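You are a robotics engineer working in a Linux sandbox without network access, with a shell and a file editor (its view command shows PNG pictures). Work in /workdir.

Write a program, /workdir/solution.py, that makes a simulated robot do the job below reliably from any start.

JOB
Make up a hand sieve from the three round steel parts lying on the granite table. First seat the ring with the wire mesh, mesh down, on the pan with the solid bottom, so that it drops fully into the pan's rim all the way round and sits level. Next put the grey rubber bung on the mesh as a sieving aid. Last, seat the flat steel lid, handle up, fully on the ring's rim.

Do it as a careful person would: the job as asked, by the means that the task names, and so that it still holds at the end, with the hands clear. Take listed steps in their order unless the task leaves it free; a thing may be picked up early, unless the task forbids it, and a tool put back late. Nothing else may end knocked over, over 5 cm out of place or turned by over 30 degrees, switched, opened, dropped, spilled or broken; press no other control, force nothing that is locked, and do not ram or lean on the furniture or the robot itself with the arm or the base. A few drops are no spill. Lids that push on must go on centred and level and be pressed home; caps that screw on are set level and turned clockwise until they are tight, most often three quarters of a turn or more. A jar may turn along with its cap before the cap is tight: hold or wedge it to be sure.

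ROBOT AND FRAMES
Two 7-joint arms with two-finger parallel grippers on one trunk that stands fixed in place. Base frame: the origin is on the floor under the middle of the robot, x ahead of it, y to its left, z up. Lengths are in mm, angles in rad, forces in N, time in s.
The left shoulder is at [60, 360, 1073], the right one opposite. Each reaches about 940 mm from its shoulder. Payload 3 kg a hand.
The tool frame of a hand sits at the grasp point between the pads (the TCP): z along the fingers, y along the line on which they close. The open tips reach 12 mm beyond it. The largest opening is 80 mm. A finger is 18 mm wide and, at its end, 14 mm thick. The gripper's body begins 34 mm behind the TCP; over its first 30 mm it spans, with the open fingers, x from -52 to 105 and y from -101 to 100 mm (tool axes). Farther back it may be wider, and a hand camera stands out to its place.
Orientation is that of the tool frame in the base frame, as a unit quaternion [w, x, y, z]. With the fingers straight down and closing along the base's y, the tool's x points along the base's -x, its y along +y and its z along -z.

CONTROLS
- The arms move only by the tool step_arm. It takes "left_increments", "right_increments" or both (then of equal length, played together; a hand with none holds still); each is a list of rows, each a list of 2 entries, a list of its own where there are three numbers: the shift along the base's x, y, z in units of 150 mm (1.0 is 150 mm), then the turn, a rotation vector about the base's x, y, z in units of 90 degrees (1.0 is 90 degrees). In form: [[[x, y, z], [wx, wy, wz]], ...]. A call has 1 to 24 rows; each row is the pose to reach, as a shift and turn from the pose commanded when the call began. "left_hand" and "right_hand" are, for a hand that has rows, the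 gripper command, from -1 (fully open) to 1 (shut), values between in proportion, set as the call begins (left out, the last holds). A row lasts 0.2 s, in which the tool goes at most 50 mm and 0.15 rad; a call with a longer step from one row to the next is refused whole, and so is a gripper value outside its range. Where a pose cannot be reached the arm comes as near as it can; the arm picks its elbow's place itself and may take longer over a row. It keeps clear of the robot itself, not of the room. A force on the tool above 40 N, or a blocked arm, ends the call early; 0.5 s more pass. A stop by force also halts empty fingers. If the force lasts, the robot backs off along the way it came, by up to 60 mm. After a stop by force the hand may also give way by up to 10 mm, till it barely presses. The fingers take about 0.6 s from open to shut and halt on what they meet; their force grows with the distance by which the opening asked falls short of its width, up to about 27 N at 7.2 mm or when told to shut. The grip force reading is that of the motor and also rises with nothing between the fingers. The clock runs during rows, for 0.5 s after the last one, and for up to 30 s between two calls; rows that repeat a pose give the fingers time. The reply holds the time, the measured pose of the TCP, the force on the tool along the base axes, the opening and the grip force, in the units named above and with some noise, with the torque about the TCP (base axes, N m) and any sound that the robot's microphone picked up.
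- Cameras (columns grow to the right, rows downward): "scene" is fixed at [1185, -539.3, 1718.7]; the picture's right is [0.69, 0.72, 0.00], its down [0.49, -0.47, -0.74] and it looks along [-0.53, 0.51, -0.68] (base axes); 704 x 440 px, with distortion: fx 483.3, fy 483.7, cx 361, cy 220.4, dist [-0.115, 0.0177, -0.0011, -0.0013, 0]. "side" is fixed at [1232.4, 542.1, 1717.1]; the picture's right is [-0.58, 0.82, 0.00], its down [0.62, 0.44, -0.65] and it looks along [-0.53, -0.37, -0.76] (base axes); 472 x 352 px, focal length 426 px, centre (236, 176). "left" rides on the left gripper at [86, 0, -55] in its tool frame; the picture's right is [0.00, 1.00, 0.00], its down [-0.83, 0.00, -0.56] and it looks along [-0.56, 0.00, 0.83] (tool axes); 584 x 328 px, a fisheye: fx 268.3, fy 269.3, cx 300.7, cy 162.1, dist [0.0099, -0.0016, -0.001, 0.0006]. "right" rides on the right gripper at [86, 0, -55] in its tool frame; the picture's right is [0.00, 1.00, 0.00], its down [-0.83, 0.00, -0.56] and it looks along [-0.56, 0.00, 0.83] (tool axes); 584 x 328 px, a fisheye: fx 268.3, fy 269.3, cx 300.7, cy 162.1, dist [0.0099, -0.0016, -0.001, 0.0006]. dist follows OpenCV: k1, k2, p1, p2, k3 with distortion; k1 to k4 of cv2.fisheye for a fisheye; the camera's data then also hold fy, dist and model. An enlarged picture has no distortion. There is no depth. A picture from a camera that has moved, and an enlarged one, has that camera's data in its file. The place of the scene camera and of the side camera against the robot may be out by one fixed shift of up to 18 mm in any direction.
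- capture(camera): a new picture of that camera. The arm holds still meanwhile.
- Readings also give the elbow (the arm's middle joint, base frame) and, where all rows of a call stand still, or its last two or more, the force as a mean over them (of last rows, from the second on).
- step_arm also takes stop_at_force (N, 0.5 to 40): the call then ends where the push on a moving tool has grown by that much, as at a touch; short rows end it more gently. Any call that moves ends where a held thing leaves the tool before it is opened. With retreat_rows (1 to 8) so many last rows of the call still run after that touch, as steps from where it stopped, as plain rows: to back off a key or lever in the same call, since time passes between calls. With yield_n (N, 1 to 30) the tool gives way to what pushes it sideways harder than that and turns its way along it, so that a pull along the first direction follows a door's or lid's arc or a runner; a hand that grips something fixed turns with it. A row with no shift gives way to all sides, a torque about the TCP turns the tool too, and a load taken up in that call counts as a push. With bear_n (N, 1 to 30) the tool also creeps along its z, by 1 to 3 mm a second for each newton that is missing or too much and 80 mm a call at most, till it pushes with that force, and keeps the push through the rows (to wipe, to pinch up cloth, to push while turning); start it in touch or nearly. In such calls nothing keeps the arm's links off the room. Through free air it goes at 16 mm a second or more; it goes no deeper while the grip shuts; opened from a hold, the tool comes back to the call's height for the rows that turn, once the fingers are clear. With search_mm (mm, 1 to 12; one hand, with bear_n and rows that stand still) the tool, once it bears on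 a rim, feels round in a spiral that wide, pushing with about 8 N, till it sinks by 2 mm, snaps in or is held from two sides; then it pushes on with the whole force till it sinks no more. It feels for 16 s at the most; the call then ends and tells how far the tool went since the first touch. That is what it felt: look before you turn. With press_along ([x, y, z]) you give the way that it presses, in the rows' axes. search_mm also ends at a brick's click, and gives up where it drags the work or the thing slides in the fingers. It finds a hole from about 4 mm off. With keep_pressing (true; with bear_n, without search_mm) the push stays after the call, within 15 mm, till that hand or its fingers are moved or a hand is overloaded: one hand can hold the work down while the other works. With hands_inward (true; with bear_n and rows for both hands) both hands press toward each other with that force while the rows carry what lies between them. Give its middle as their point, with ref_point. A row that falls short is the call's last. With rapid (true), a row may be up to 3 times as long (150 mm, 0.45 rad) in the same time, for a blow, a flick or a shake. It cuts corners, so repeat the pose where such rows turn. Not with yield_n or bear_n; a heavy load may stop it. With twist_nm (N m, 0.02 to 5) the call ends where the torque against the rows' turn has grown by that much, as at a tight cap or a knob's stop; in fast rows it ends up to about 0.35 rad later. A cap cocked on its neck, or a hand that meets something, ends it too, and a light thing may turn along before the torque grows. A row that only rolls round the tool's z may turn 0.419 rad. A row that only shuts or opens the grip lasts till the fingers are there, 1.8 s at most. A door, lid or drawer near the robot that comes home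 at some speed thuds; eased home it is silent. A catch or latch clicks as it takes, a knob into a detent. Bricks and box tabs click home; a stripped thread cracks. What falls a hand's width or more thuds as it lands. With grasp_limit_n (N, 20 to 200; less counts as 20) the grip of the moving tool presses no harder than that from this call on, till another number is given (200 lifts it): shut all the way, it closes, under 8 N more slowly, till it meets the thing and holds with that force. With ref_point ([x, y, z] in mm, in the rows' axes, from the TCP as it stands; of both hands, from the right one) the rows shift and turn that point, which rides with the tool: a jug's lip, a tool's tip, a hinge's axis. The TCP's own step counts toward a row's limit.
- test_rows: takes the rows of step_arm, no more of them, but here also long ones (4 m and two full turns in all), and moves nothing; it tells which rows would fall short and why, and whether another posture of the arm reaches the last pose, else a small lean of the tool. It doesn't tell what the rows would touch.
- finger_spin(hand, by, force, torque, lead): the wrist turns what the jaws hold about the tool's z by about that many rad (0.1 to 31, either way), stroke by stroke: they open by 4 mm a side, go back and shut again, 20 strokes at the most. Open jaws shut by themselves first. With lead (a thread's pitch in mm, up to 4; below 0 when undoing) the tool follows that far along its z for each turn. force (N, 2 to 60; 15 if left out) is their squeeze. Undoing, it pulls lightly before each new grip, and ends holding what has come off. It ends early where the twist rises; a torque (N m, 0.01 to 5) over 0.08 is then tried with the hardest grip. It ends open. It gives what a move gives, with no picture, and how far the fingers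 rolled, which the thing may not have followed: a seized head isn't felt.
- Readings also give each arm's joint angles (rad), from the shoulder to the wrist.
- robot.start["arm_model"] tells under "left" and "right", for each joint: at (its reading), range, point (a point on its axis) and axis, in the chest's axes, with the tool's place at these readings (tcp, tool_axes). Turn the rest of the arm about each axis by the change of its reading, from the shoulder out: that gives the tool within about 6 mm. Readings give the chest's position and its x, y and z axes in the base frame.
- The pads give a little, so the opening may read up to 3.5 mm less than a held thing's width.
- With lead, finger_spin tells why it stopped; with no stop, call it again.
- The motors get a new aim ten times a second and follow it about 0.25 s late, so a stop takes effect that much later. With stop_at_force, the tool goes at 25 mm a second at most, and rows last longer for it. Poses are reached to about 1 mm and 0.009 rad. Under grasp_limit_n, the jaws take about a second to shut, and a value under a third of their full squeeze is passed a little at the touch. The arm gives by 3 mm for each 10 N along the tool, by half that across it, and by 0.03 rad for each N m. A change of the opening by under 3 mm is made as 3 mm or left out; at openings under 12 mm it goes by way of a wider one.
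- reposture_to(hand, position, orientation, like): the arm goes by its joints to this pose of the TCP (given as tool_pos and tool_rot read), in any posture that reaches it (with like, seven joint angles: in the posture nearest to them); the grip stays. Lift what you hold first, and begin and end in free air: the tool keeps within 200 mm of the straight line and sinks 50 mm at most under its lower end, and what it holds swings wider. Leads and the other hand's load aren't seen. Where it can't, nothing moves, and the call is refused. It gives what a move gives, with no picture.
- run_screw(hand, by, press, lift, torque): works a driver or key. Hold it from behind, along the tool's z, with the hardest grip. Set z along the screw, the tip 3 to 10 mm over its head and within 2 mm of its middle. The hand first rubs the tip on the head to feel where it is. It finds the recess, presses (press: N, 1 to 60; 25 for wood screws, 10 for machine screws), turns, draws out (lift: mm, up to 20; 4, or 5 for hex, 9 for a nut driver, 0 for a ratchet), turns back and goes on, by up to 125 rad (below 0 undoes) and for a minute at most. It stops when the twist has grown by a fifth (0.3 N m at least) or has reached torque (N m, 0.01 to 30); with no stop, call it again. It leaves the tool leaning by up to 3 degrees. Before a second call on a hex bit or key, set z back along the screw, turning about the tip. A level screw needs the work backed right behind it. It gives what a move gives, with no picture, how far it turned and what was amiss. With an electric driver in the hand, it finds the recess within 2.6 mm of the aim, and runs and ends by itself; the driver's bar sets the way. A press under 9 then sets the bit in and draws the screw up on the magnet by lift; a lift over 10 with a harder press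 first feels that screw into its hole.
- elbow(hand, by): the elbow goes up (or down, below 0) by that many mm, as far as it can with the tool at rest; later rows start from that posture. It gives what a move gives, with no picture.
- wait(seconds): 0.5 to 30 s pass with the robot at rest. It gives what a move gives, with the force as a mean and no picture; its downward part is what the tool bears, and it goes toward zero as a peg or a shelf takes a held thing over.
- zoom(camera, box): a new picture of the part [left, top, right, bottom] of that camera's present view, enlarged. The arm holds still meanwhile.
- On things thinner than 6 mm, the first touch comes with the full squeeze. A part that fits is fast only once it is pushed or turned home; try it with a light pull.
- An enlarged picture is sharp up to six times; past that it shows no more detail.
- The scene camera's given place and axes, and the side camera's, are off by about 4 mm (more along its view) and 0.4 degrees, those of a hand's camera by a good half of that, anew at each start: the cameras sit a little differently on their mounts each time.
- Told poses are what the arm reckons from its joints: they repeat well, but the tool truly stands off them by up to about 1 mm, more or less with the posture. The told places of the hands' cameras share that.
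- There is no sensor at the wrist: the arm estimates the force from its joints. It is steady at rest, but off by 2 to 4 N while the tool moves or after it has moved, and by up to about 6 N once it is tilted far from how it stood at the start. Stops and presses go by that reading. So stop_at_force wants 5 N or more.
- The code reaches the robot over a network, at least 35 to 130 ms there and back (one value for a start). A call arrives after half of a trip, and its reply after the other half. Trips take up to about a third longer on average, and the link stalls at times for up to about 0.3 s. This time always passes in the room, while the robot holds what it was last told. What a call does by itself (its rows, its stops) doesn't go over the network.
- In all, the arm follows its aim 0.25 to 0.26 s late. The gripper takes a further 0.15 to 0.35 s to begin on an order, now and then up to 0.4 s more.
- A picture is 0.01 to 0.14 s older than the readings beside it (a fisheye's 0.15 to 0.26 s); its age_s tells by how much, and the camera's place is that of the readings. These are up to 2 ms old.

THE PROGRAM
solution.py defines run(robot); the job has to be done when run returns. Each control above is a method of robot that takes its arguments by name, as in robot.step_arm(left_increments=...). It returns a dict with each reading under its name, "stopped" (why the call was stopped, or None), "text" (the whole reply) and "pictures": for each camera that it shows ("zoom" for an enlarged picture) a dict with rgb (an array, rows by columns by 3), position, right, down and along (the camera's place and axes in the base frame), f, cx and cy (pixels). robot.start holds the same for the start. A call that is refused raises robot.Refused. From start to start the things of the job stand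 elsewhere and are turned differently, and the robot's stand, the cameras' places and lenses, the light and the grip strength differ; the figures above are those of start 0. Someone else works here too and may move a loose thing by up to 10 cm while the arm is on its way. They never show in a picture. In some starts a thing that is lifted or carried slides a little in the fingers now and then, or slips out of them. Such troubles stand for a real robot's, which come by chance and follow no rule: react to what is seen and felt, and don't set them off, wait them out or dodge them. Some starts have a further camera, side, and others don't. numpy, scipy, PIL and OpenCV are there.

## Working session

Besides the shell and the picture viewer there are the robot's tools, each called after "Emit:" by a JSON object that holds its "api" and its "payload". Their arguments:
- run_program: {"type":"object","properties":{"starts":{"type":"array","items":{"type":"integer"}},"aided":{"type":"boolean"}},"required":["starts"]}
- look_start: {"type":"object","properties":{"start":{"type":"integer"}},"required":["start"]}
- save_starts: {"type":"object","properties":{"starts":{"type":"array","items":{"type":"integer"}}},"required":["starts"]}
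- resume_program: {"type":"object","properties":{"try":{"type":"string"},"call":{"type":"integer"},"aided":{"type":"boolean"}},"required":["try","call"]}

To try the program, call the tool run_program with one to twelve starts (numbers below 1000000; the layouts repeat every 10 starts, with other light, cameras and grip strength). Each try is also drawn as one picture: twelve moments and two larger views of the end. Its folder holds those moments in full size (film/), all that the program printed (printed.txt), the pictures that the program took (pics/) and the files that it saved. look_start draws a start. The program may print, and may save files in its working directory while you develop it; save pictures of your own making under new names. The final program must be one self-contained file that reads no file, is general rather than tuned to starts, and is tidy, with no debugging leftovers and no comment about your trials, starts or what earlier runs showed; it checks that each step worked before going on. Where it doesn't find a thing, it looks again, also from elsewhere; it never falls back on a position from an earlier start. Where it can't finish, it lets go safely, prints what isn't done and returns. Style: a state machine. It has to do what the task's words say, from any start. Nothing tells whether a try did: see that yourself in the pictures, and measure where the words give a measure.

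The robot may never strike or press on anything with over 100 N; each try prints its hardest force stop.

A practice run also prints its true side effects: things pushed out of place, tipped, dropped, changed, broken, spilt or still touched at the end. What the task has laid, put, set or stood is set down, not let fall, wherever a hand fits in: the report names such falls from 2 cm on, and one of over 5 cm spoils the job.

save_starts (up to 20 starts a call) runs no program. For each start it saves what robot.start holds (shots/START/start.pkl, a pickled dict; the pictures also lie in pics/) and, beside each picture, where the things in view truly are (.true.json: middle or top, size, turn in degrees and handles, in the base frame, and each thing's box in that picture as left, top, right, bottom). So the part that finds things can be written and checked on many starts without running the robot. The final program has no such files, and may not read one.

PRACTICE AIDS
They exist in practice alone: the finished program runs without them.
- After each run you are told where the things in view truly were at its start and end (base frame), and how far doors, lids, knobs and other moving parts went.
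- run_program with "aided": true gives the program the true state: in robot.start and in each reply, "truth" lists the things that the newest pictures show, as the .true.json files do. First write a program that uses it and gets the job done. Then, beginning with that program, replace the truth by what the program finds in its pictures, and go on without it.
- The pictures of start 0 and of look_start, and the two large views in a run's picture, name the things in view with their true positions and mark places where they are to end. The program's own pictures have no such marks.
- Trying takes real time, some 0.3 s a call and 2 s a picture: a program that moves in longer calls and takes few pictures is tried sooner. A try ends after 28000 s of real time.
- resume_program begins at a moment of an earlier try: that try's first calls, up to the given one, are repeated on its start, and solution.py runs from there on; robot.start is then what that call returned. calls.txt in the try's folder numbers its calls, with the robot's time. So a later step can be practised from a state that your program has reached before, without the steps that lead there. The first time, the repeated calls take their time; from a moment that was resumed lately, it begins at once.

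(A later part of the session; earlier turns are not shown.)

Emit:
{"api": "run_program", "payload": {"starts": [34,35,39,40], "aided": true}}

```text
start 34: the program ran to its end; ended at 174 s after 96 calls; force stops 0; side effects: none; picture: runs/022_start34/film.png
truly, at the start (base frame, mm): test sieve middle [698.0, 330.0, 900.0], turned -32.0 degrees; pan sieve rim top [695.0, -45.0, 922.0], turned -5.0 degrees; rubber bung middle [633.0, -217.0, 883.0], turned 49.0 degrees; sieve lid middle [720.0, -370.0, 886.0], turned 180.0 degrees; 850 micron sieve rim top [698.0, 330.0, 922.0], turned -116.0 degrees; receiver pan middle [695.0, -45.0, 900.0], turned 15.0 degrees; screw cap middle [888.0, -170.0, 965.0], turned -97.0 degrees; measuring cylinder middle [885.0, -290.0, 970.0], turned -86.0 degrees; sample jar middle [888.0, -170.0, 920.0], turned -97.0 degrees; centrifuge tube middle [895.0, 273.0, 934.0], turned -93.0 degrees; centrifuge tube middle [895.0, 231.0, 934.0], turned -98.0 degrees; centrifuge tube middle [895.0, 189.0, 934.0], turned -92.0 degrees; centrifuge tube middle [895.0, 147.0, 934.0], turned -87.0 degrees; tube rack middle [895.0, 210.0, 900.0], turned -90.0 degrees; measuring cylinder middle [970.0, -245.0, 970.0], turned -95.0 degrees; lab spoon middle [870.0, -6.0, 872.0], turned -92.0 degrees
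truly, at the end (base frame, mm): test sieve middle [695.0, -42.0, 952.0], turned -67.0 degrees; pan sieve rim top [695.0, -45.0, 922.0], turned -5.0 degrees; rubber bung middle [696.0, -42.0, 947.0], turned 94.0 degrees; sieve lid middle [696.0, -42.0, 990.0], turned 0.0 degrees; 850 micron sieve rim top [695.0, -42.0, 974.0], turned -151.0 degrees; screw cap middle [888.0, -170.0, 965.0], turned -97.0 degrees; receiver pan middle [695.0, -45.0, 900.0], turned 15.0 degrees; centrifuge tube middle [895.0, 147.0, 934.0], turned -87.0 degrees; measuring cylinder middle [885.0, -290.0, 970.0], turned -86.0 degrees; centrifuge tube middle [895.0, 189.0, 934.0], turned -92.0 degrees; centrifuge tube middle [895.0, 231.0, 934.0], turned -98.0 degrees; sample jar middle [888.0, -170.0, 920.0], turned -97.0 degrees; centrifuge tube middle [895.0, 273.0, 934.0], turned -93.0 degrees; tube rack middle [895.0, 210.0, 900.0], turned -90.0 degrees
truly, parts that move: blue pedestal top drawer slides from 0 (shut) to 400 (open) mm: 0 at the start, 0 to 0 on the way, 0 at the end; centrifuge timer knob turns from 0 (shut) to 120 (open) degrees: 0 at the start, 0 to 0 on the way, 0 at the end; centrifuge speed knob turns from 0 (shut) to 210 (open) degrees: 0 at the start, 0 to 0 on the way, 0 at the end; centrifuge start button slides from 0 (shut) to 2 (open) mm: -0 at the start, -0 to -0 on the way, -0 at the end; blue pedestal second drawer slides from 0 (shut) to 400 (open) mm: 0 at the start, 0 to 0 on the way, 0 at the end; sieve shaker power switch turns from -7 (shut) to 7 (open) degrees: -7 at the start, -7 to -7 on the way, -7 at the end; sieve shaker timer knob turns from 0 (shut) to 240 (open) degrees: 0 at the start, 0 to 0 on the way, 0 at the end; sieve shaker amplitude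 knob turns from 0 (shut) to 180 (open) degrees: 0 at the start, 0 to 0 on the way, 0 at the end
Setback with the lid (sight): injected drop at 0.11
The hand sieve is made up.

start 35: the program ran to its end; ended at 168 s after 96 calls; force stops 0; side effects: none; picture: runs/022_start35/film.png
truly, at the start (base frame, mm): test sieve middle [648.0, 383.0, 900.0], turned -29.0 degrees; pan sieve rim top [664.0, 86.0, 922.0], turned -97.0 degrees; rubber bung middle [726.0, -114.0, 883.0], turned -47.0 degrees; sieve lid middle [647.0, -343.0, 886.0], turned 0.0 degrees; 850 micron sieve rim top [648.0, 383.0, 922.0], turned -113.0 degrees; receiver pan middle [664.0, 86.0, 900.0], turned -77.0 degrees; screw cap middle [838.0, -120.0, 965.0], turned -97.0 degrees; sample jar middle [838.0, -120.0, 920.0], turned -97.0 degrees; measuring cylinder middle [835.0, -240.0, 970.0], turned -86.0 degrees
truly, at the end (base frame, mm): test sieve middle [665.0, 86.0, 952.0], turned -66.0 degrees; pan sieve rim top [664.0, 86.0, 922.0], turned -97.0 degrees; rubber bung middle [663.0, 88.0, 947.0], turned -62.0 degrees; sieve lid middle [665.0, 86.0, 990.0], turned 59.0 degrees; 850 micron sieve rim top [665.0, 86.0, 974.0], turned -150.0 degrees; screw cap middle [838.0, -120.0, 965.0], turned -97.0 degrees; receiver pan middle [664.0, 86.0, 900.0], turned -77.0 degrees; centrifuge tube middle [845.0, 239.0, 934.0], turned -92.0 degrees; centrifuge tube middle [845.0, 281.0, 934.0], turned -98.0 degrees; centrifuge tube middle [845.0, 197.0, 934.0], turned -87.0 degrees; centrifuge tube middle [845.0, 323.0, 934.0], turned -93.0 degrees; sample jar middle [838.0, -120.0, 920.0], turned -97.0 degrees; measuring cylinder middle [835.0, -240.0, 970.0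], turned -86.0 degrees; tube rack middle [845.0, 260.0, 900.0], turned -90.0 degrees; lab spoon middle [820.0, 45.0, 872.0], turned -92.0 degrees
truly, parts that move: blue pedestal top drawer slides from 0 (shut) to 400 (open) mm: 0 at the start, 0 to 0 on the way, 0 at the end; centrifuge timer knob turns from 0 (shut) to 120 (open) degrees: 0 at the start, 0 to 0 on the way, 0 at the end; centrifuge speed knob turns from 0 (shut) to 210 (open) degrees: 0 at the start, 0 to 0 on the way, 0 at the end; centrifuge start button slides from 0 (shut) to 2 (open) mm: -0 at the start, -0 to -0 on the way, -0 at the end; blue pedestal second drawer slides from 0 (shut) to 400 (open) mm: 0 at the start, 0 to 0 on the way, 0 at the end; sieve shaker power switch turns from -7 (shut) to 7 (open) degrees: -7 at the start, -7 to -7 on the way, -7 at the end; sieve shaker amplitude knob turns from 0 (shut) to 180 (open) degrees: 0 at the start, 0 to 0 on the way, 0 at the end; sieve shaker timer knob turns from 0 (shut) to 240 (open) degrees: 0 at the start, 0 to 0 on the way, 0 at the end
Setback with the lid (sight): injected drop at 0.08
The hand sieve is made up.

start 39: the program ran to its end; ended at 170 s after 96 calls; force stops 0; side effects: none; picture: runs/022_start39/film.png
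truly, at the start (base frame, mm): test sieve middle [755.0, 230.0, 900.0], turned 94.0 degrees; pan sieve rim top [743.0, -9.0, 922.0], turned -27.0 degrees; rubber bung middle [730.0, -292.0, 883.0], turned -147.0 degrees; sieve lid middle [724.0, -442.0, 886.0], turned -178.0 degrees; 850 micron sieve rim top [755.0, 230.0, 922.0], turned 10.0 degrees; receiver pan middle [743.0, -9.0, 900.0], turned -7.0 degrees
truly, at the end (base frame, mm): test sieve middle [743.0, -5.0, 952.0], turned 77.0 degrees; pan sieve rim top [743.0, -8.0, 922.0], turned -27.0 degrees; rubber bung middle [744.0, -5.0, 947.0], turned -133.0 degrees; sieve lid middle [742.0, -6.0, 990.0], turned 29.0 degrees; 850 micron sieve rim top [743.0, -5.0, 974.0], turned -7.0 degrees; screw cap middle [938.0, -120.0, 965.0], turned -97.0 degrees; receiver pan middle [743.0, -8.0, 900.0], turned -7.0 degrees; measuring cylinder middle [935.0, -240.0, 970.0], turned -86.0 degrees; centrifuge tube middle [945.0, 197.0, 934.0], turned -87.0 degrees; centrifuge tube middle [945.0, 239.0, 934.0], turned -92.0 degrees; centrifuge tube middle [945.0, 281.0, 934.0], turned -98.0 degrees; sample jar middle [938.0, -120.0, 920.0], turned -97.0 degrees; centrifuge tube middle [945.0, 323.0, 934.0], turned -93.0 degrees; tube rack middle [945.0, 260.0, 900.0], turned -90.0 degrees
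truly, parts that move: blue pedestal top drawer slides from 0 (shut) to 400 (open) mm: 0 at the start, 0 to 0 on the way, 0 at the end; centrifuge speed knob turns from 0 (shut) to 210 (open) degrees: 0 at the start, 0 to 0 on the way, 0 at the end; centrifuge timer knob turns from 0 (shut) to 120 (open) degrees: 0 at the start, 0 to 0 on the way, 0 at the end; blue pedestal second drawer slides from 0 (shut) to 400 (open) mm: 0 at the start, 0 to 0 on the way, 0 at the end; sieve shaker timer knob turns from 0 (shut) to 240 (open) degrees: 0 at the start, 0 to 0 on the way, 0 at the end; tapped density tester on button slides from 0 (shut) to 2 (open) mm: -0 at the start, -0 to -0 on the way, -0 at the end; sieve shaker amplitude knob turns from 0 (shut) to 180 (open) degrees: 0 at the start, 0 to 0 on the way, 0 at the end; tapped density tester ten taps button slides from 0 (shut) to 2 (open) mm: -0 at the start, -0 to -0 on the way, -0 at the end
Setback with the lid (sight): injected drop at 0.17
The hand sieve is made up.

start 40: the program ran to its end; ended at 211 s after 124 calls; force stops 0; side effects: none; picture: runs/022_start40/film.png
truly, at the start (base frame, mm): test sieve middle [724.0, 441.0, 900.0], turned 1.0 degrees; pan sieve rim top [777.0, 91.0, 922.0], turned 143.0 degrees; rubber bung middle [673.0, -115.0, 883.0], turned -97.0 degrees; sieve lid middle [728.0, -375.0, 886.0], turned -168.0 degrees; 850 micron sieve rim top [724.0, 441.0, 922.0], turned -83.0 degrees; receiver pan middle [777.0, 91.0, 900.0], turned 163.0 degrees; screw cap middle [938.0, -120.0, 965.0], turned -97.0 degrees
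truly, at the end (base frame, mm): test sieve middle [779.0, 95.0, 952.0], turned -9.0 degrees; pan sieve rim top [777.0, 93.0, 922.0], turned 143.0 degrees; rubber bung middle [761.0, 83.0, 947.0], turned -95.0 degrees; sieve lid middle [777.0, 95.0, 990.0], turned -90.0 degrees; 850 micron sieve rim top [779.0, 95.0, 974.0], turned -93.0 degrees; screw cap middle [938.0, -120.0, 965.0], turned -97.0 degrees; centrifuge tube middle [945.0, 281.0, 934.0], turned -98.0 degrees; centrifuge tube middle [945.0, 239.0, 934.0], turned -92.0 degrees; centrifuge tube middle [945.0, 323.0, 934.0], turned -93.0 degrees; centrifuge tube middle [945.0, 197.0, 934.0], turned -87.0 degrees; receiver pan middle [777.0, 93.0, 900.0], turned 163.0 degrees; sample jar middle [938.0, -120.0, 920.0], turned -97.0 degrees; tube rack middle [945.0, 260.0, 900.0], turned -90.0 degrees; measuring cylinder middle [935.0, -240.0, 970.0], turned -86.0 degrees; lab spoon middle [920.0, 45.0, 872.0], turned -92.0 degrees
truly, parts that move: blue pedestal top drawer slides from 0 (shut) to 400 (open) mm: 0 at the start, 0 to 0 on the way, 0 at the end; centrifuge start button slides from 0 (shut) to 2 (open) mm: -0 at the start, -0 to -0 on the way, -0 at the end; centrifuge timer knob turns from 0 (shut) to 120 (open) degrees: 0 at the start, 0 to 0 on the way, 0 at the end; blue pedestal second drawer slides from 0 (shut) to 400 (open) mm: 0 at the start, 0 to 0 on the way, 0 at the end; centrifuge speed knob turns from 0 (shut) to 210 (open) degrees: 0 at the start, 0 to 0 on the way, 0 at the end; sieve shaker power switch turns from -7 (shut) to 7 (open) degrees: -7 at the start, -7 to -7 on the way, -7 at the end; sieve shaker timer knob turns from 0 (shut) to 240 (open) degrees: 0 at the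 start, 0 to 0 on the way, 0 at the end; sieve shaker amplitude knob turns from 0 (shut) to 180 (open) degrees: 0 at the start, 0 to 0 on the way, 0 at the end
Setback with the ring (grasp): the fingers stand 0.0 mm apart and have no firm hold of it
Setback with the ring (sight): the fingers stand 6.5 mm apart and have no firm hold of it
Setback with the lid (drag): no hand has the reach and the room to take it to its place
Setback with the lid (sight): injected drop at 0.15
The hand sieve is made up.
```

```bash
cd /workdir; for s in 34 35 39; do echo "--- $s"; grep -A16 "== lid.drag" runs/022_start$s/log.txt | grep -E "==|right n|capture right|scene " | sed -E 's/ (pan|sieve|bung)\[[^ ]* [^ ]* [^ ]*//g' | cut -c1-170; grep "SETBACK" -A1 runs/022_start$s/log.txt | grep -o "lid\[.*"; done; echo; grep -n "6.5 mm" -B12 -A14 runs/022_start40/log.txt | cut -c1-200
```

```text
--- 34
== lid.drag
#68 t118.3 right n20 [711.3, -255.8, 934.4] [-0.001, 0.382, 0.924, 0.001] F[0.6, -0.3, 2.9] w0.0 g18.5 q1.759,0.967 
#69 t123.5 right n24 [711.3, -255.8, 894.3] [-0.001, 0.382, 0.924, 0.001] F[0.4, 0.4, 2.6] w0.0 g18.7 q1.773,0.969 stopped in row 23 (right hand): the force on the tool c
#70 t127.9 right n19 [676.3, -381.3, 894.2] [0.001, 0.381, 0.924, 0.002] F[0.4, 3.6, 7.2] w0.0 g18.1 q1.965,0.754 
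== lid.survey
#71 t132.7 right n21 [600.2, -229.9, 1186.1] [-0.05, 0.001, 0.999, 0.0] F[-0.8, -0.1, 2.3] w79.8 g0.1 q1.702,0.232 
#73 capture right pic25 lid.survey lid[677, -379, 886]t0
   scene z870.5 ring(695.5,-42.5,982.5|0.0,0.0) pan(695.5,-42.5,930.5|0.0,0.0) bung(702.3,-52.1,946.5|0.0,0.0) lid(676.7,-380.7,882.6|0.0,0.0)
== lid.approach
#74 t139.9 right n18 [659.9, -448.6, 1004.0] [0.0, 0.384, 0.924, -0.001] F[0.1, 0.0, 2.8] w26.3 g0.1 q1.934,0.635 
#75 capture right pic26 lid.approach lid[677, -379, 886]t0
lid[712, -253, 886]t0 pan[695, -45, 900]t0
--- 35
== lid.drag
#68 t116.1 right n20 [657.0, -124.4, 934.0] [0.002, -0.382, 0.924, 0.0] F[2.1, 1.9, -0.2] w0.0 g32.8 q1.843,-0.405 
#69 t121.2 right n24 [657.6, -124.6, 894.4] [0.002, -0.382, 0.924, 0.0] F[0.9, 0.2, -0.2] w0.0 g33.5 q1.855,-0.403 stopped in row 23 (right hand): the force on the tool c
#70 t125.5 right n19 [645.8, -253.2, 894.3] [0.004, -0.383, 0.924, 0.001] F[1.3, 4.7, 5.3] w0.0 g33.6 q2.053,-0.618 
== lid.survey
#71 t130.3 right n21 [600.1, -229.3, 1186.5] [-0.052, 0.0, 0.999, 0.0] F[0.8, 0.4, -1.3] w79.8 g0.0 q1.695,0.227 
#73 capture right pic25 lid.survey lid[644, -254, 886]t0
   scene z870.3 ring(665.4,84.1,982.3|0.0,0.0) pan(665.4,84.1,930.3|0.0,0.0) bung(667.2,79.5,946.1|0.0,0.0) lid(645.0,-254.2,882.3|0.0,0.0)
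== lid.approach
#74 t136.8 right n16 [640.6, -323.4, 1004.0] [-0.001, -0.231, 0.973, 0.001] F[0.4, -0.4, -2.0] w25.8 g0.3 q2.028,-0.415 
#75 capture right pic26 lid.approach lid[644, -254, 886]t0
lid[657, -124, 886]t0 pan[664, 86, 900]t0
--- 39
== lid.drag
#68 t116.7 right n19 [736.0, -209.8, 954.9] [0.0, -0.381, 0.925, 0.0] F[-0.7, 0.0, 0.1] w0.0 g20.9 q1.583,-0.511 
#69 t121.1 right n24 [735.5, -209.4, 922.9] [0.0, -0.38, 0.925, 0.0] F[-1.0, -0.5, 1.3] w0.0 g20.9 q1.606,-0.506 stopped in row 19 (right hand): the force on the tool cha
#70 t125.4 right n19 [724.9, -347.3, 918.9] [0.0, -0.38, 0.925, 0.0] F[-1.4, 0.1, 0.4] w0.0 g21.1 q1.742,-0.721 
== lid.survey
#71 t130.0 right n20 [599.5, -229.7, 1186.2] [-0.052, -0.003, 0.999, 0.0] F[-0.3, 0.0, 1.8] w80.0 g0.0 q1.702,0.225 
#73 capture right pic25 lid.survey lid[736, -215, 886]t0
   scene z870.9 ring(744.1,-6.1,982.9|0.0,0.0) pan(744.1,-6.1,930.9|0.0,0.0) bung(749.2,-16.6,946.9|0.0,0.0) lid(736.2,-215.7,882.9|0.0,0.0)
== lid.approach
#74 t137.3 right n19 [668.3, -230.6, 1004.2] [-0.001, 0.397, 0.918, -0.002] F[0.5, 1.1, 1.2] w26.1 g0.1 q1.866,1.049 
#75 capture right pic26 lid.approach lid[736, -215, 886]t0
lid[734, -210, 911]t15 pan[743, -9, 900]t0

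42-#18 t33.8 left n19 [704.5, 478.9, 1001.2] [0.001, -0.257, 0.966, -0.001] F[-1.7, 0.0, 1.3] w36.2 g0.1 q1.726,0.318 
43-#18 t33.8 right n19 [689.3, -80.4, 1220.9] [0.118, -0.509, 0.85, 0.071] F[-1.9, 0.8, -1.7] w79.9 g0.0 q1.365,-0.721 
44-#19 capture left pic8 ring.approach sieve[753, 394, 900]t0 bung[673, -115, 883]t0 lid[728, -375, 886]t0
45-   scene z871.1 pan(779.3,89.6,931.1|0.0,0.0) lid(726.7,-374.6,883.1|0.0,0.0) bung(674.0,-116.3,884.1|0.0,0.0) ring(753.5,393.7,931.1|0.0,0.0)
46-   plan left (704.0,479.4,911.1|0.0,0.0) (753.7,185.2,963.1|0.0,0.0) roll64,74
47-== ring.grasp
48-#20 t35.6 left n3 [704.1, 478.8, 955.7] [0.001, -0.257, 0.966, -0.001] F[-1.0, -0.5, 1.0] w36.2 g0.0 q1.77,0.314 
49-#21 t37.8 left n8 [704.0, 478.5, 917.7] [0.001, -0.257, 0.966, -0.001] F[-1.1, -0.4, 1.5] w36.2 g0.1 q1.791,0.311 
50-#22 t39.3 left n5 [703.9, 479.2, 911.0] [0.001, -0.257, 0.966, -0.001] F[-1.2, -0.5, 2.2] w36.2 g0.1 q1.794,0.309 
51-#23 t41.1 left n4 [703.9, 479.1, 911.1] [0.001, -0.256, 0.967, 0.0] F[-1.7, -1.0, 1.6] w3.8 g19.7 q1.794,0.309 
52-== ring.sight
53-#24 t43.7 left n10 [703.6, 479.4, 1005.8] [-0.001, -0.257, 0.966, 0.002] F[-1.5, -0.7, -1.5] w6.5 g19.8 q1.721,0.319 
54:SETBACK the fingers stand 6.5 mm apart and have no firm hold of it
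55-#25 capture scene pic9 setback sieve[748, 413, 934]t23 bung[673, -115, 883]t0 lid[728, -375, 886]t0
56-== ring.recover
57-#26 t48.6 left n24 [704.1, 478.9, 936.4] [0.001, -0.257, 0.966, 0.0] F[-1.0, -1.4, -0.9] w3.8 g20.1 q1.782,0.312 stopped in row 22 (left hand): the force on the tool changed by as much as was asked
58-#27 t50.4 left n4 [704.1, 478.9, 936.5] [0.001, -0.257, 0.966, 0.0] F[-1.3, -0.9, 0.8] w35.9 g0.1 q1.782,0.312 
59-#28 t52.0 left n5 [703.9, 479.2, 996.4] [0.001, -0.257, 0.966, 0.0] F[-0.9, -0.9, 1.3] w35.9 g0.1 q1.733,0.316 
60-== ring.survey
61-#29 t56.5 left n20 [664.8, 393.0, 1175.5] [-0.118, 0.195, 0.973, 0.025] F[-1.2, -0.1, 0.5] w79.9 g0.0 q1.353,-0.407 
62-#29 t56.5 right n20 [664.7, -393.3, 1175.9] [-0.121, -0.196, 0.973, -0.024] F[0.7, 1.7, 0.7] w79.9 g0.0 q1.347,-0.44 
63-#30 capture left pic10 ring.survey sieve[758, 397, 900]t0 bung[673, -115, 883]t0 lid[728, -375, 886]t0 pan[777, 91, 900]t0
64-   mount [-2.6  1.1  0.6] 0.94
65-#31 capture right pic11 ring.survey sieve[758, 397, 900]t0 bung[673, -115, 883]t0 lid[728, -375, 886]t0 pan[777, 91, 900]t0
66-   mount [0.8 2.1 0. ] 0.96
67-#32 zoom left pic12 ring.survey sieve[758, 397, 900]t0 bung[673, -115, 883]t0 lid[728, -375, 886]t0 pan[777, 91, 900]t0
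68-   bung zoom up 0.93[674, -117, 884] 0.39[671, -101, 884]
```

```bash
cd /workdir; ls dev; cat dev/build.sh; awk 'length>100 {print FILENAME": "FNR": "$0}' dev/head.py dev/vision.py dev/motion.py dev/scene.py dev/plan.py dev/job.py; cat dev/ed.py
```

```text
aided.py
base.py
bset.py
build.sh
cal.py
cal2.py
cm.py
cm2.py
cm3.py
devtail.py
e1.py
e2.py
e3.py
e4.py
e5.py
e6.py
e7.py
ed.py
final.py
geo.py
geo2.py
handpic.py
head.py
job.py
lg.sh
lib.py
load.py
mc.py
mont.py
motion.py
moves.py
pics.py
plan.py
scene.py
sm.py
spy.py
t1.py
t10.py
t11.py
t12.py
t13.py
t14.py
t15.py
t16.py
t17.py
t2.py
t3.py
t4.py
t5.py
t6.py
t7.py
t8.py
t9.py
vision.py
widths.py
#!/bin/sh
cd /workdir/dev
python3 - "$1" <<'P'
import sys
src='\n\n\n'.join(open(f+'.py').read().strip('\n') for f in ('head','vision','motion','scene','plan','job'))+'\n'
open('final.py','w').write(src)
if sys.argv[1]=='dev': src+=open('spy.py').read()+open('devtail.py').read()
open('../solution.py','w').write(src); compile(src,'s','exec'); print(len(src.split('\n')),'lines')
P
dev/plan.py: 178:         """How to draw the lid well beside its base: (hand, tool pose on its face, shift), or None."""
dev/job.py: 129:         goals = {hand: press.shifted(UP * 40.0), OTHER[hand]: survey_post(OTHER[hand], *WAITING_POST)}
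class Ed:
    def __init__(s,p): s.p='/workdir/dev/'+p+'.py'; s.s=open(s.p).read()
    def __enter__(s): return s
    def __exit__(s,t,*a):
        if t is None: open(s.p,'w').write(s.s)
    def rep(s,a,b):
        assert s.s.count(a)==1,(s.s.count(a),a); s.s=s.s.replace(a,b)
    def between(s,a,b,new):
        i=s.s.index(a); j=s.s.index(b,i+1); s.s=s.s[:i]+new+s.s[j:]
```

```bash
cd /workdir; sed -n 1,420p dev/final.py
```

```text
"""Make up a hand sieve: mesh ring on the pan, rubber bung on the mesh, lid on the ring.

One hand carries a part while the other hand's camera measures both that part and the rim it
has to enter, from one standpoint, so that the camera's own errors cancel. Every step is checked.
After a setback the table is surveyed again and the work goes on from what is found there.
Lengths are in mm, angles in rad, all in the robot's base frame unless said otherwise.
"""
import math
from dataclasses import dataclass
from enum import Enum
from itertools import product

import cv2
import numpy as np
from scipy.spatial.transform import Rotation

UP = np.array([0.0, 0.0, 1.0])
TURNS = np.radians(np.arange(0.0, 360.0, 15.0))

# The parts. A round part's origin is the middle of its top, the rim's crest or the lid's face;
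# the lid's x axis points to its handle. The bung's origin is its middle.
NOMINAL_TABLE_Z = 870.0
WALL_RADIUS = 99.0
SKIRT_DEPTH = 8.0
RADIUS = {"pan": 102.0, "ring": 102.0, "lid": 106.0, "bung": 11.0}
HEIGHT = {"pan": 60.0, "ring": 60.0, "lid": 12.0, "bung": 26.0}
BASE = {"ring": "pan", "bung": "ring", "lid": "ring"}
BOWLS = ("pan", "ring")
MESH_DEPTH = 49.0
HANDLE_OFFSET, HANDLE_HALF_LENGTH, HANDLE_RISE = 60.0, 38.5, 19.0
BUNG_TOP_RADIUS = 9.0
BUNG_TAPER = (RADIUS["bung"] - BUNG_TOP_RADIUS) / HEIGHT["bung"]

# The robot.
HANDS = ("left", "right")
OTHER = {"left": "right", "right": "left"}
SIDE = {"left": 1.0, "right": -1.0}
SHOULDER = {hand: np.array([60.0, 360.0 * SIDE[hand], 1073.0]) for hand in HANDS}
FINGERS_DOWN = np.diag([-1.0, 1.0, -1.0])
FINGERTIP = 12.0
WIDE_OPEN = 80.0
CAMERA_IN_TOOL = np.array([86.0, 0.0, -55.0])
CAMERA_TILT = math.radians(34.0)


class Setback(Exception):
    """A step did not work as it should; the message says what was seen or felt."""


# ---------------------------------------------------------------------------------- geometry

def unit(v):
    return v / np.maximum(np.linalg.norm(v, axis=-1, keepdims=True), 1e-9)


def normal(v):
    """Unit vectors at right angles to these plane ones."""
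    return unit(v)[..., ::-1] * (1, -1)


def turn(rotation_vector):
    return cv2.Rodrigues(np.array(rotation_vector, float))[0]


def turn_vector(matrix):
    return Rotation.from_matrix(matrix).as_rotvec()


def tipping(axis):
    """The shortest turn that takes the vertical to this axis."""
    hinge = np.array([-axis[1], axis[0], 0.0])
    return turn(unit(hinge) * math.atan2(np.linalg.norm(hinge), axis[2]))


def heading(angle):
    return np.array([np.cos(angle), np.sin(angle), np.zeros_like(angle)]).T


def bearing(v):
    return math.atan2(v[1], v[0])


def wrap(angle):
    return (angle + math.pi) % math.tau - math.pi


def flat_distance(a, b):
    return math.hypot(a[0] - b[0], a[1] - b[1])


def disc(middle, radius, spacing):
    """A grid of points on a level disc."""
    grid = np.mgrid[-radius:radius:spacing, -radius:radius:spacing, 0:1].reshape(3, -1).T
    return middle + grid[np.linalg.norm(grid, axis=1) < radius]


@dataclass(frozen=True)
class Pose:
    """A place and an orientation; the columns of rot are the axes."""
    pos: np.ndarray
    rot: np.ndarray

    def __matmul__(self, other):
        return Pose(self.to_base(other.pos), self.rot @ other.rot)

    def inverse(self):
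        return Pose(-self.rot.T @ self.pos, self.rot.T)

    def to_base(self, points):
        return points @ self.rot.T + self.pos

    def to_local(self, points):
        return (points - self.pos) @ self.rot

    def shifted(self, shift):
        return Pose(self.pos + shift, self.rot)

    def at_height(self, z):
        return self.shifted(UP * (z - self.pos[2]))

    @property
    def axis(self):
        return self.rot[:, 2]

    @property
    def tilt(self):
        return math.acos(min(1.0, abs(self.rot[2, 2])))


def level(pos, angle=0.0):
    return Pose(np.array(pos, float), turn(UP * angle))


def angle_between(a, b):
    """The size of the turn from one pose to another."""
    return math.acos(min(1.0, max(-1.0, ((a.rot * b.rot).sum() - 1.0) / 2)))


def hand_boxes(opening):
    """The hand as boxes in the tool frame: rows of (low corner, high corner)."""
    gap = opening / 2
    boxes = [((-22, -102, -112), (22, 102, -35)),
             ((-52, -18, -84), (-22, 18, -46)),
             ((22, -8, -100), (88, 8, -66)),
             ((-46, -46, -270), (46, 46, -105)),
             ((-25, -100, -155), (25, 100, -112)),
             ((-10, gap, -10), (10, gap + 14, FINGERTIP)),
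             ((-10, -gap - 14, -10), (10, -gap, FINGERTIP)),
             ((-11, gap + 8, -35), (11, gap + 27, -10)),
             ((-11, -gap - 27, -35), (11, -gap - 8, -10)),
             ((78, -15, -84), (114, 15, -49))]
    return np.array(boxes, float)


def hidden_by_hand(eye, points, tool, opening, margin):
    """Which points a hand hides from the eye. A camera does not see its own housing."""
    hidden = np.zeros(points.shape[:-1], bool)
    way, eye = (points - eye) @ tool.rot + 1e-9, tool.to_local(eye)
    for low, high in hand_boxes(opening):
        low, high = low - margin - eye, high + margin - eye
        if np.linalg.norm(np.clip(0.0, low, high)) > 12.0:
            near = np.minimum(low / way, high / way).max(axis=-1)
            far = np.maximum(low / way, high / way).min(axis=-1)
            hidden |= (near < far) & (near > 0) & (near < 1)
    return hidden


def span(kind):
    """Where a part begins and ends along its axis."""
    return (-HEIGHT[kind] / 2, HEIGHT[kind] / 2) if kind == "bung" else (-HEIGHT[kind], 0.0)


def hidden_by_part(eye, points, kind, pose, margin):
    """Which points a part hides from the eye. The pan and the ring can be seen into."""
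    way, eye = (points - eye) @ pose.rot + 1e-9, pose.to_local(eye)
    ends = (np.array(span(kind)) + (-margin, margin) - eye[2]) / way[..., 2:]
    enter, leave = np.clip(ends.min(axis=-1), 0, 1), np.clip(ends.max(axis=-1), 0, 1)
    closest = np.clip(-(way[..., :2] @ eye[:2]) / (way[..., :2] ** 2).sum(axis=-1), enter, leave)
    passing, entering, leaving = (np.linalg.norm(eye[:2] + share[..., None] * way[..., :2], axis=-1)
                                  for share in (closest, enter, leave))
    in_bowl = ((kind in BOWLS) & (np.maximum(entering, leaving) < WALL_RADIUS - margin)
               & (eye[2] + way[..., 2] > -MESH_DEPTH))
    return (enter < leave) & (passing <= RADIUS[kind] + margin) & ~in_bowl


def lowest(kind, pose):
    """The height of a part's lowest point."""
    return (pose.pos[2] + min(end * pose.axis[2] for end in span(kind))
            - RADIUS[kind] * math.sin(pose.tilt))


def body_distance(kind, pose, points, hollow=False):
    """How far points lie outside a part, taken as a solid cylinder or, if hollow, as a bowl."""
    local, (low, high) = pose.to_local(points), span(kind)
    radius, z = np.hypot(local[..., 0], local[..., 1]), local[..., 2]
    out, over = radius - RADIUS[kind], np.maximum(z - high, low - z)
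    if hollow and kind in BOWLS:
        out = np.maximum(out, np.minimum(WALL_RADIUS - 2.0 - radius, z + MESH_DEPTH))
    return np.hypot(np.maximum(out, 0), np.maximum(over, 0)) + np.minimum(np.maximum(out, over), 0)


# ------------------------------------------------------------------------------------ vision

# Rounded edges that show in a picture, as (radius, height over the origin, half thickness).
RIM_BEAD = (100.8, -1.8, 1.8)
FOOT_FLANGE = (100.6, -50.3, 1.7)
LID_EDGE = (104.4, -2.0, 2.0)
EDGES = {"pan": (RIM_BEAD, FOOT_FLANGE), "ring": (RIM_BEAD, FOOT_FLANGE), "lid": (LID_EDGE,),
         "rim": (RIM_BEAD,), "foot": (FOOT_FLANGE,)}
OUTLINE_ANGLES = np.linspace(0.0, math.tau, 144, endpoint=False)

# A finger's edges as its hand's camera sees them: from, to (tool frame, y from the pad's face),
# and whether the edge runs along the dark pad.
FINGER_EDGES = (((9.0, 9.6, 8.0), (9.0, 9.6, -5.0), True),
                ((8.0, 8.7, -6.5), (-7.0, 8.7, -6.5), True),
                ((9.0, 14.2, 8.0), (9.0, 14.2, -5.0), False),
                ((9.0, 3.0, 9.0), (9.0, 13.5, 9.0), False),
                ((9.0, 15.3, -8.0), (9.0, 25.5, -23.0), False),
                ((9.0, 9.6, -8.0), (9.0, 17.4, -22.0), False))


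class View:
    """A hand camera's picture, plain or enlarged, and where both hands stood for it."""

    def __init__(self, picture, hands):
        self.rgb = np.asarray(picture["rgb"], np.float32)
        self.camera = Pose(np.array(picture["position"], float),
                           np.column_stack([picture[key] for key in ("right", "down", "along")]))
        self.focal = np.array([picture["f"], picture.get("fy", picture["f"])])
        self.centre = np.array([picture["cx"], picture["cy"]]) - 0.5
        self.fisheye = picture["dist"] if picture.get("model") == "fisheye" else None
        self.size = np.array(self.rgb.shape[1::-1])
        self.hands = hands
        self.grey = cv2.GaussianBlur(self.rgb.mean(axis=2), (0, 0), 0.8)
        self.gradient = np.dstack([cv2.Sobel(self.grey, cv2.CV_32F, 1, 0, scale=0.125),
                                   cv2.Sobel(self.grey, cv2.CV_32F, 0, 1, scale=0.125)])
        steepness = np.linalg.norm(self.gradient, axis=2)
        self.grain = float(np.clip(np.percentile(steepness, 35), 0.5, 2.5))

    def _bend(self, angle):
        return 1.0 + sum(k * angle ** (2 * n + 2) for n, k in enumerate(self.fisheye))

    def project(self, points):
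        local = self.camera.to_local(points)
        if self.fisheye is None:
            scale = 1.0 / np.maximum(local[..., 2], 1.0)
        else:
            radius = np.maximum(np.hypot(local[..., 0], local[..., 1]), 1e-9)
            angle = np.arctan2(radius, local[..., 2])
            scale = angle * self._bend(angle) / radius
        return local[..., :2] * scale[..., None] * self.focal + self.centre

    def rays(self, pixels):
        flat = (pixels - self.centre) / self.focal
        if self.fisheye is not None:
            angle = bent = np.maximum(np.linalg.norm(flat, axis=-1), 1e-9)
            for _ in range(4):
                angle = bent / self._bend(angle)
            flat = flat * (np.tan(angle) / bent)[..., None]
        local = np.concatenate([flat, np.ones_like(flat[..., :1])], axis=-1)
        return unit(local @ self.camera.rot.T)

    def sample(self, image, pixels):
        flat = pixels.reshape(-1, 2).astype(np.float32)
        grid = np.pad(flat, ((0, -len(flat) % 1024), (0, 0))).reshape(-1, 1024, 2)
        values = cv2.remap(image, grid, None, cv2.INTER_LINEAR, borderMode=cv2.BORDER_REPLICATE)
        channels = image.shape[2:]
        return values.reshape(-1, *channels)[:len(flat)].reshape(pixels.shape[:-1] + channels)

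    def sees(self, points, parts=(), margin=3.0):
        """Which points lie in the picture, hidden neither by a hand nor by a (kind, pose) part."""
        eye, pixels = self.camera.pos, self.project(points)
        seen = np.all((pixels > 2) & (pixels < self.size - 3), axis=-1)
        seen &= unit(points - eye) @ self.camera.axis > math.cos(math.radians(62))
        for tool, opening in self.hands:
            seen &= ~hidden_by_hand(eye, points, tool, opening, margin)
        for kind, pose in parts:
            seen &= ~hidden_by_part(eye, points, kind, pose, margin)
        return seen

    def edge_strength(self, pixels, across):
        """From -1 to 1: how clearly the picture grows brighter in the direction across."""
        gradient = self.sample(self.gradient, pixels)
        rise = (gradient * across).sum(axis=-1)
        size = np.linalg.norm(gradient, axis=-1) + 1e-6
        return rise * (rise / size) ** 2 / (size + 3.0 * self.grain)


@dataclass(frozen=True)
class Sighting:
    """A measured pose, and the share of the part's outline that bears it out."""
    pose: Pose
    support: float


def mount_error(view, tool, opening):
    """How far a camera truly sits from its given place, in its own axes, and how clearly its
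    hand's fingers show that."""
    sides = np.tile([-1.0, 1.0], len(FINGER_EDGES))
    edges = np.repeat([np.linspace(first, last, 8) for first, last, _ in FINGER_EDGES], 2, axis=0)
    edges[..., 1] = (edges[..., 1] + opening / 2) * sides[:, None]
    edges, on_pad = tool.to_base(edges), np.repeat([pad for _, _, pad in FINGER_EDGES], 2)
    pads = tool.to_base(np.array([[(9.0, side * opening / 2, 0.0)] for side in sides]))
    pixels = view.project(edges)
    across = normal(pixels[:, -1:] - pixels[:, :1])
    across *= np.sign(((pixels[:, :1] - view.project(pads)) * across).sum(axis=-1, keepdims=True))
    best = np.zeros(3)
    for step, count in (0.7, 14), (0.15, 5):
        ticks = slice(-count, count + 1)
        shifts = best + step * np.mgrid[ticks, ticks, ticks].reshape(3, -1).T * (1, 1, 2)
        points = edges - (shifts @ view.camera.rot.T)[:, None, None]
        gradient = (view.sample(view.gradient, view.project(points)) * across).sum(axis=-1)
        rise = gradient / (np.abs(gradient) + 8.0 * view.grain)
        scores = np.where(on_pad, 2.0 * rise.mean(axis=2), np.abs(rise).mean(axis=2)).mean(axis=1)
        best = shifts[np.argmax(scores)]
    return best, float(scores.max())


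def circle_candidates(view, kind, planes, count):
    """The best places for a part's top edge on the given planes, each a Pose, by edge votes."""
    radius, height, half = EDGES[kind][0]
    gx, gy = ((8 * view.gradient[..., n]).astype(np.int16) for n in (0, 1))
    rows, columns = np.nonzero(cv2.Canny(gx, gy, 16 * view.grain, 32 * view.grain, L2gradient=True))
    pixels = np.column_stack([columns, rows]).astype(float)
    along = normal(cv2.GaussianBlur(view.gradient, (0, 0), 1.0)[rows, columns])
    keep = view.sees(view.camera.pos + 200.0 * view.rays(pixels))
    rays = view.rays(np.stack([pixels, pixels + 0.5 * along])[:, keep])
    cell, cells, found = 3.0, 400, []
    for plane in planes:
        eye, local = plane.to_local(view.camera.pos) - UP * height, rays @ plane.rot
        local = local[:, local[0, :, 2] < -0.25]
        if eye[2] < 30.0:
            continue
        here, beside = eye[:2] - eye[2] * local[..., :2] / local[..., 2:]
        middles = here + (radius + half) * normal(beside - here)
        index = np.round(middles / cell).astype(int) + cells // 2
        index = index[np.all((index >= 0) & (index < cells), axis=1)]
        votes = np.bincount(index[:, 0] * cells + index[:, 1], minlength=cells * cells)
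        votes = cv2.GaussianBlur(votes.reshape(cells, cells).astype(np.float32), (0, 0), 1.2)
        for _ in range(count):
            _, _, _, (column, row) = cv2.minMaxLoc(votes)
            middle = plane.to_base(cell * np.array([row - cells // 2, column - cells // 2, 0.0]))
            found.append((votes[row, column] * np.linalg.norm(middle - view.camera.pos),
                          Pose(middle, plane.rot)))
            cv2.circle(votes, (column, row), 5, 0.0, -1)
    return [pose for _, pose in sorted(found, key=lambda item: -item[0])]


def outline(view, kind, pose):
    """Points on a round part's visible edges: (points, tangents, outward, half thickness)."""
    radial = heading(OUTLINE_ANGLES) @ pose.rot.T
    edges = []
    for radius, height, half in EDGES[kind]:
        points = pose.pos + radius * radial + height * pose.axis
        sight = unit(points - view.camera.pos)
        tangents = np.cross(pose.axis, radial)
        outward = unit(np.cross(sight, tangents))
        facing = (sight * radial).sum(axis=1) < -0.2 if height == FOOT_FLANGE[1] else slice(None)
        edges.append([a[facing] for a in (points, tangents, outward, np.full(len(points), half))])
    return [np.concatenate(parts) for parts in zip(*edges)]


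def edge_misses(view, kind, edge, window):
    """Search across each point of an outline for the edge.

    Returns how far outward it lies, how clear it is, the window searched, and the pixels per mm.
    """
    points, tangents, outward, half = edge
    pixels = view.project(points)
    across = normal(view.project(points + tangents) - pixels)
    scale = ((view.project(points + outward) - pixels) * across).sum(axis=1, keepdims=True)
    across, scale = across * np.sign(scale), np.abs(scale)
    window = max(window, 1.2 / float(np.median(scale)))
    offsets = np.linspace(-window, window, 41)

    def response(shift):
        places = pixels[:, None] + ((offsets + shift[:, None]) * scale)[..., None] * across[:, None]
        return view.edge_strength(places, across[:, None])

    # A bead is a bright line; the lid is a bright face, though at times on a brighter ground.
    outer = response(half)
    other = 0.6 * outer if kind == "lid" else 0.7 * response(-half)
    match = np.maximum(-outer, 0.0) + np.maximum(other, 0.0)
    best = np.argmax(match * (1.0 - 0.25 * (offsets / window) ** 2), axis=1)
    strength = match[np.arange(len(best)), best]
    peak = np.maximum(match - 0.8 * strength[:, None], 0.0)
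    peak *= np.abs(offsets - offsets[best, None]) <= np.maximum(0.8, 1.2 / scale)
    misses = (peak @ offsets) / np.maximum(peak.sum(axis=1), 1e-6)
    found = (strength > 0.3) & (best > 0) & (best < len(offsets) - 1)
    return misses, strength * found, window, scale[:, 0]


def fit_round(view, kind, pose, freedoms=5, hidden_by=(), windows=(7.0, 4.0, 2.0, 1.2)):
    """Fit a round part's outline. Its freedoms, in order: x, y, z and the two tilts."""
    support = 0.0
    for window in windows:
        edge = outline(view, kind, pose)
        seen = view.sees(edge[0], hidden_by, margin=2.0)
        if seen.sum() < 10 + 9 * freedoms:
            return Sighting(pose, 0.0)
        points, _, outward, _ = edge = [values[seen] for values in edge]
        misses, strength, searched, scale = edge_misses(view, kind, edge, window)
        lever = np.cross(points - pose.pos, outward) @ pose.rot[:, :2] / 100.0
        slopes = np.column_stack([outward, lever])[:, :freedoms]
        change, left = np.zeros(freedoms), misses
        for spread in searched * np.array([1.0, 0.6, 0.4, 0.3, 0.3]):
            weighted = slopes.T * (strength / (1.0 + (left / spread) ** 2) ** 2)
            change = np.linalg.solve(weighted @ slopes + 0.02 * np.eye(freedoms), weighted @ misses)
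            left = misses - slopes @ change
        change = np.pad(change, (0, 5 - freedoms))
        pose = Pose(pose.pos + change[:3], turn(pose.rot[:, :2] @ change[3:] / 100.0) @ pose.rot)
        support = float(np.mean((strength > 0) & (np.abs(left) < np.maximum(0.8, 0.6 / scale))))
    return Sighting(pose, support)


def refit_held(view, kind, pose, pivot):
    """Fit a round part that may have slid down in the fingers, or swung about the point held."""
    best, merit = Sighting(pose, 0.0), 0.0
    for angle, slide in product((0.0, 0.07, 0.16, 0.26, 0.36), (0.0, 9.0, 18.0, 27.0)):
        for axis in (UP, -UP, *heading(TURNS[::3])) if angle else (UP,):
```

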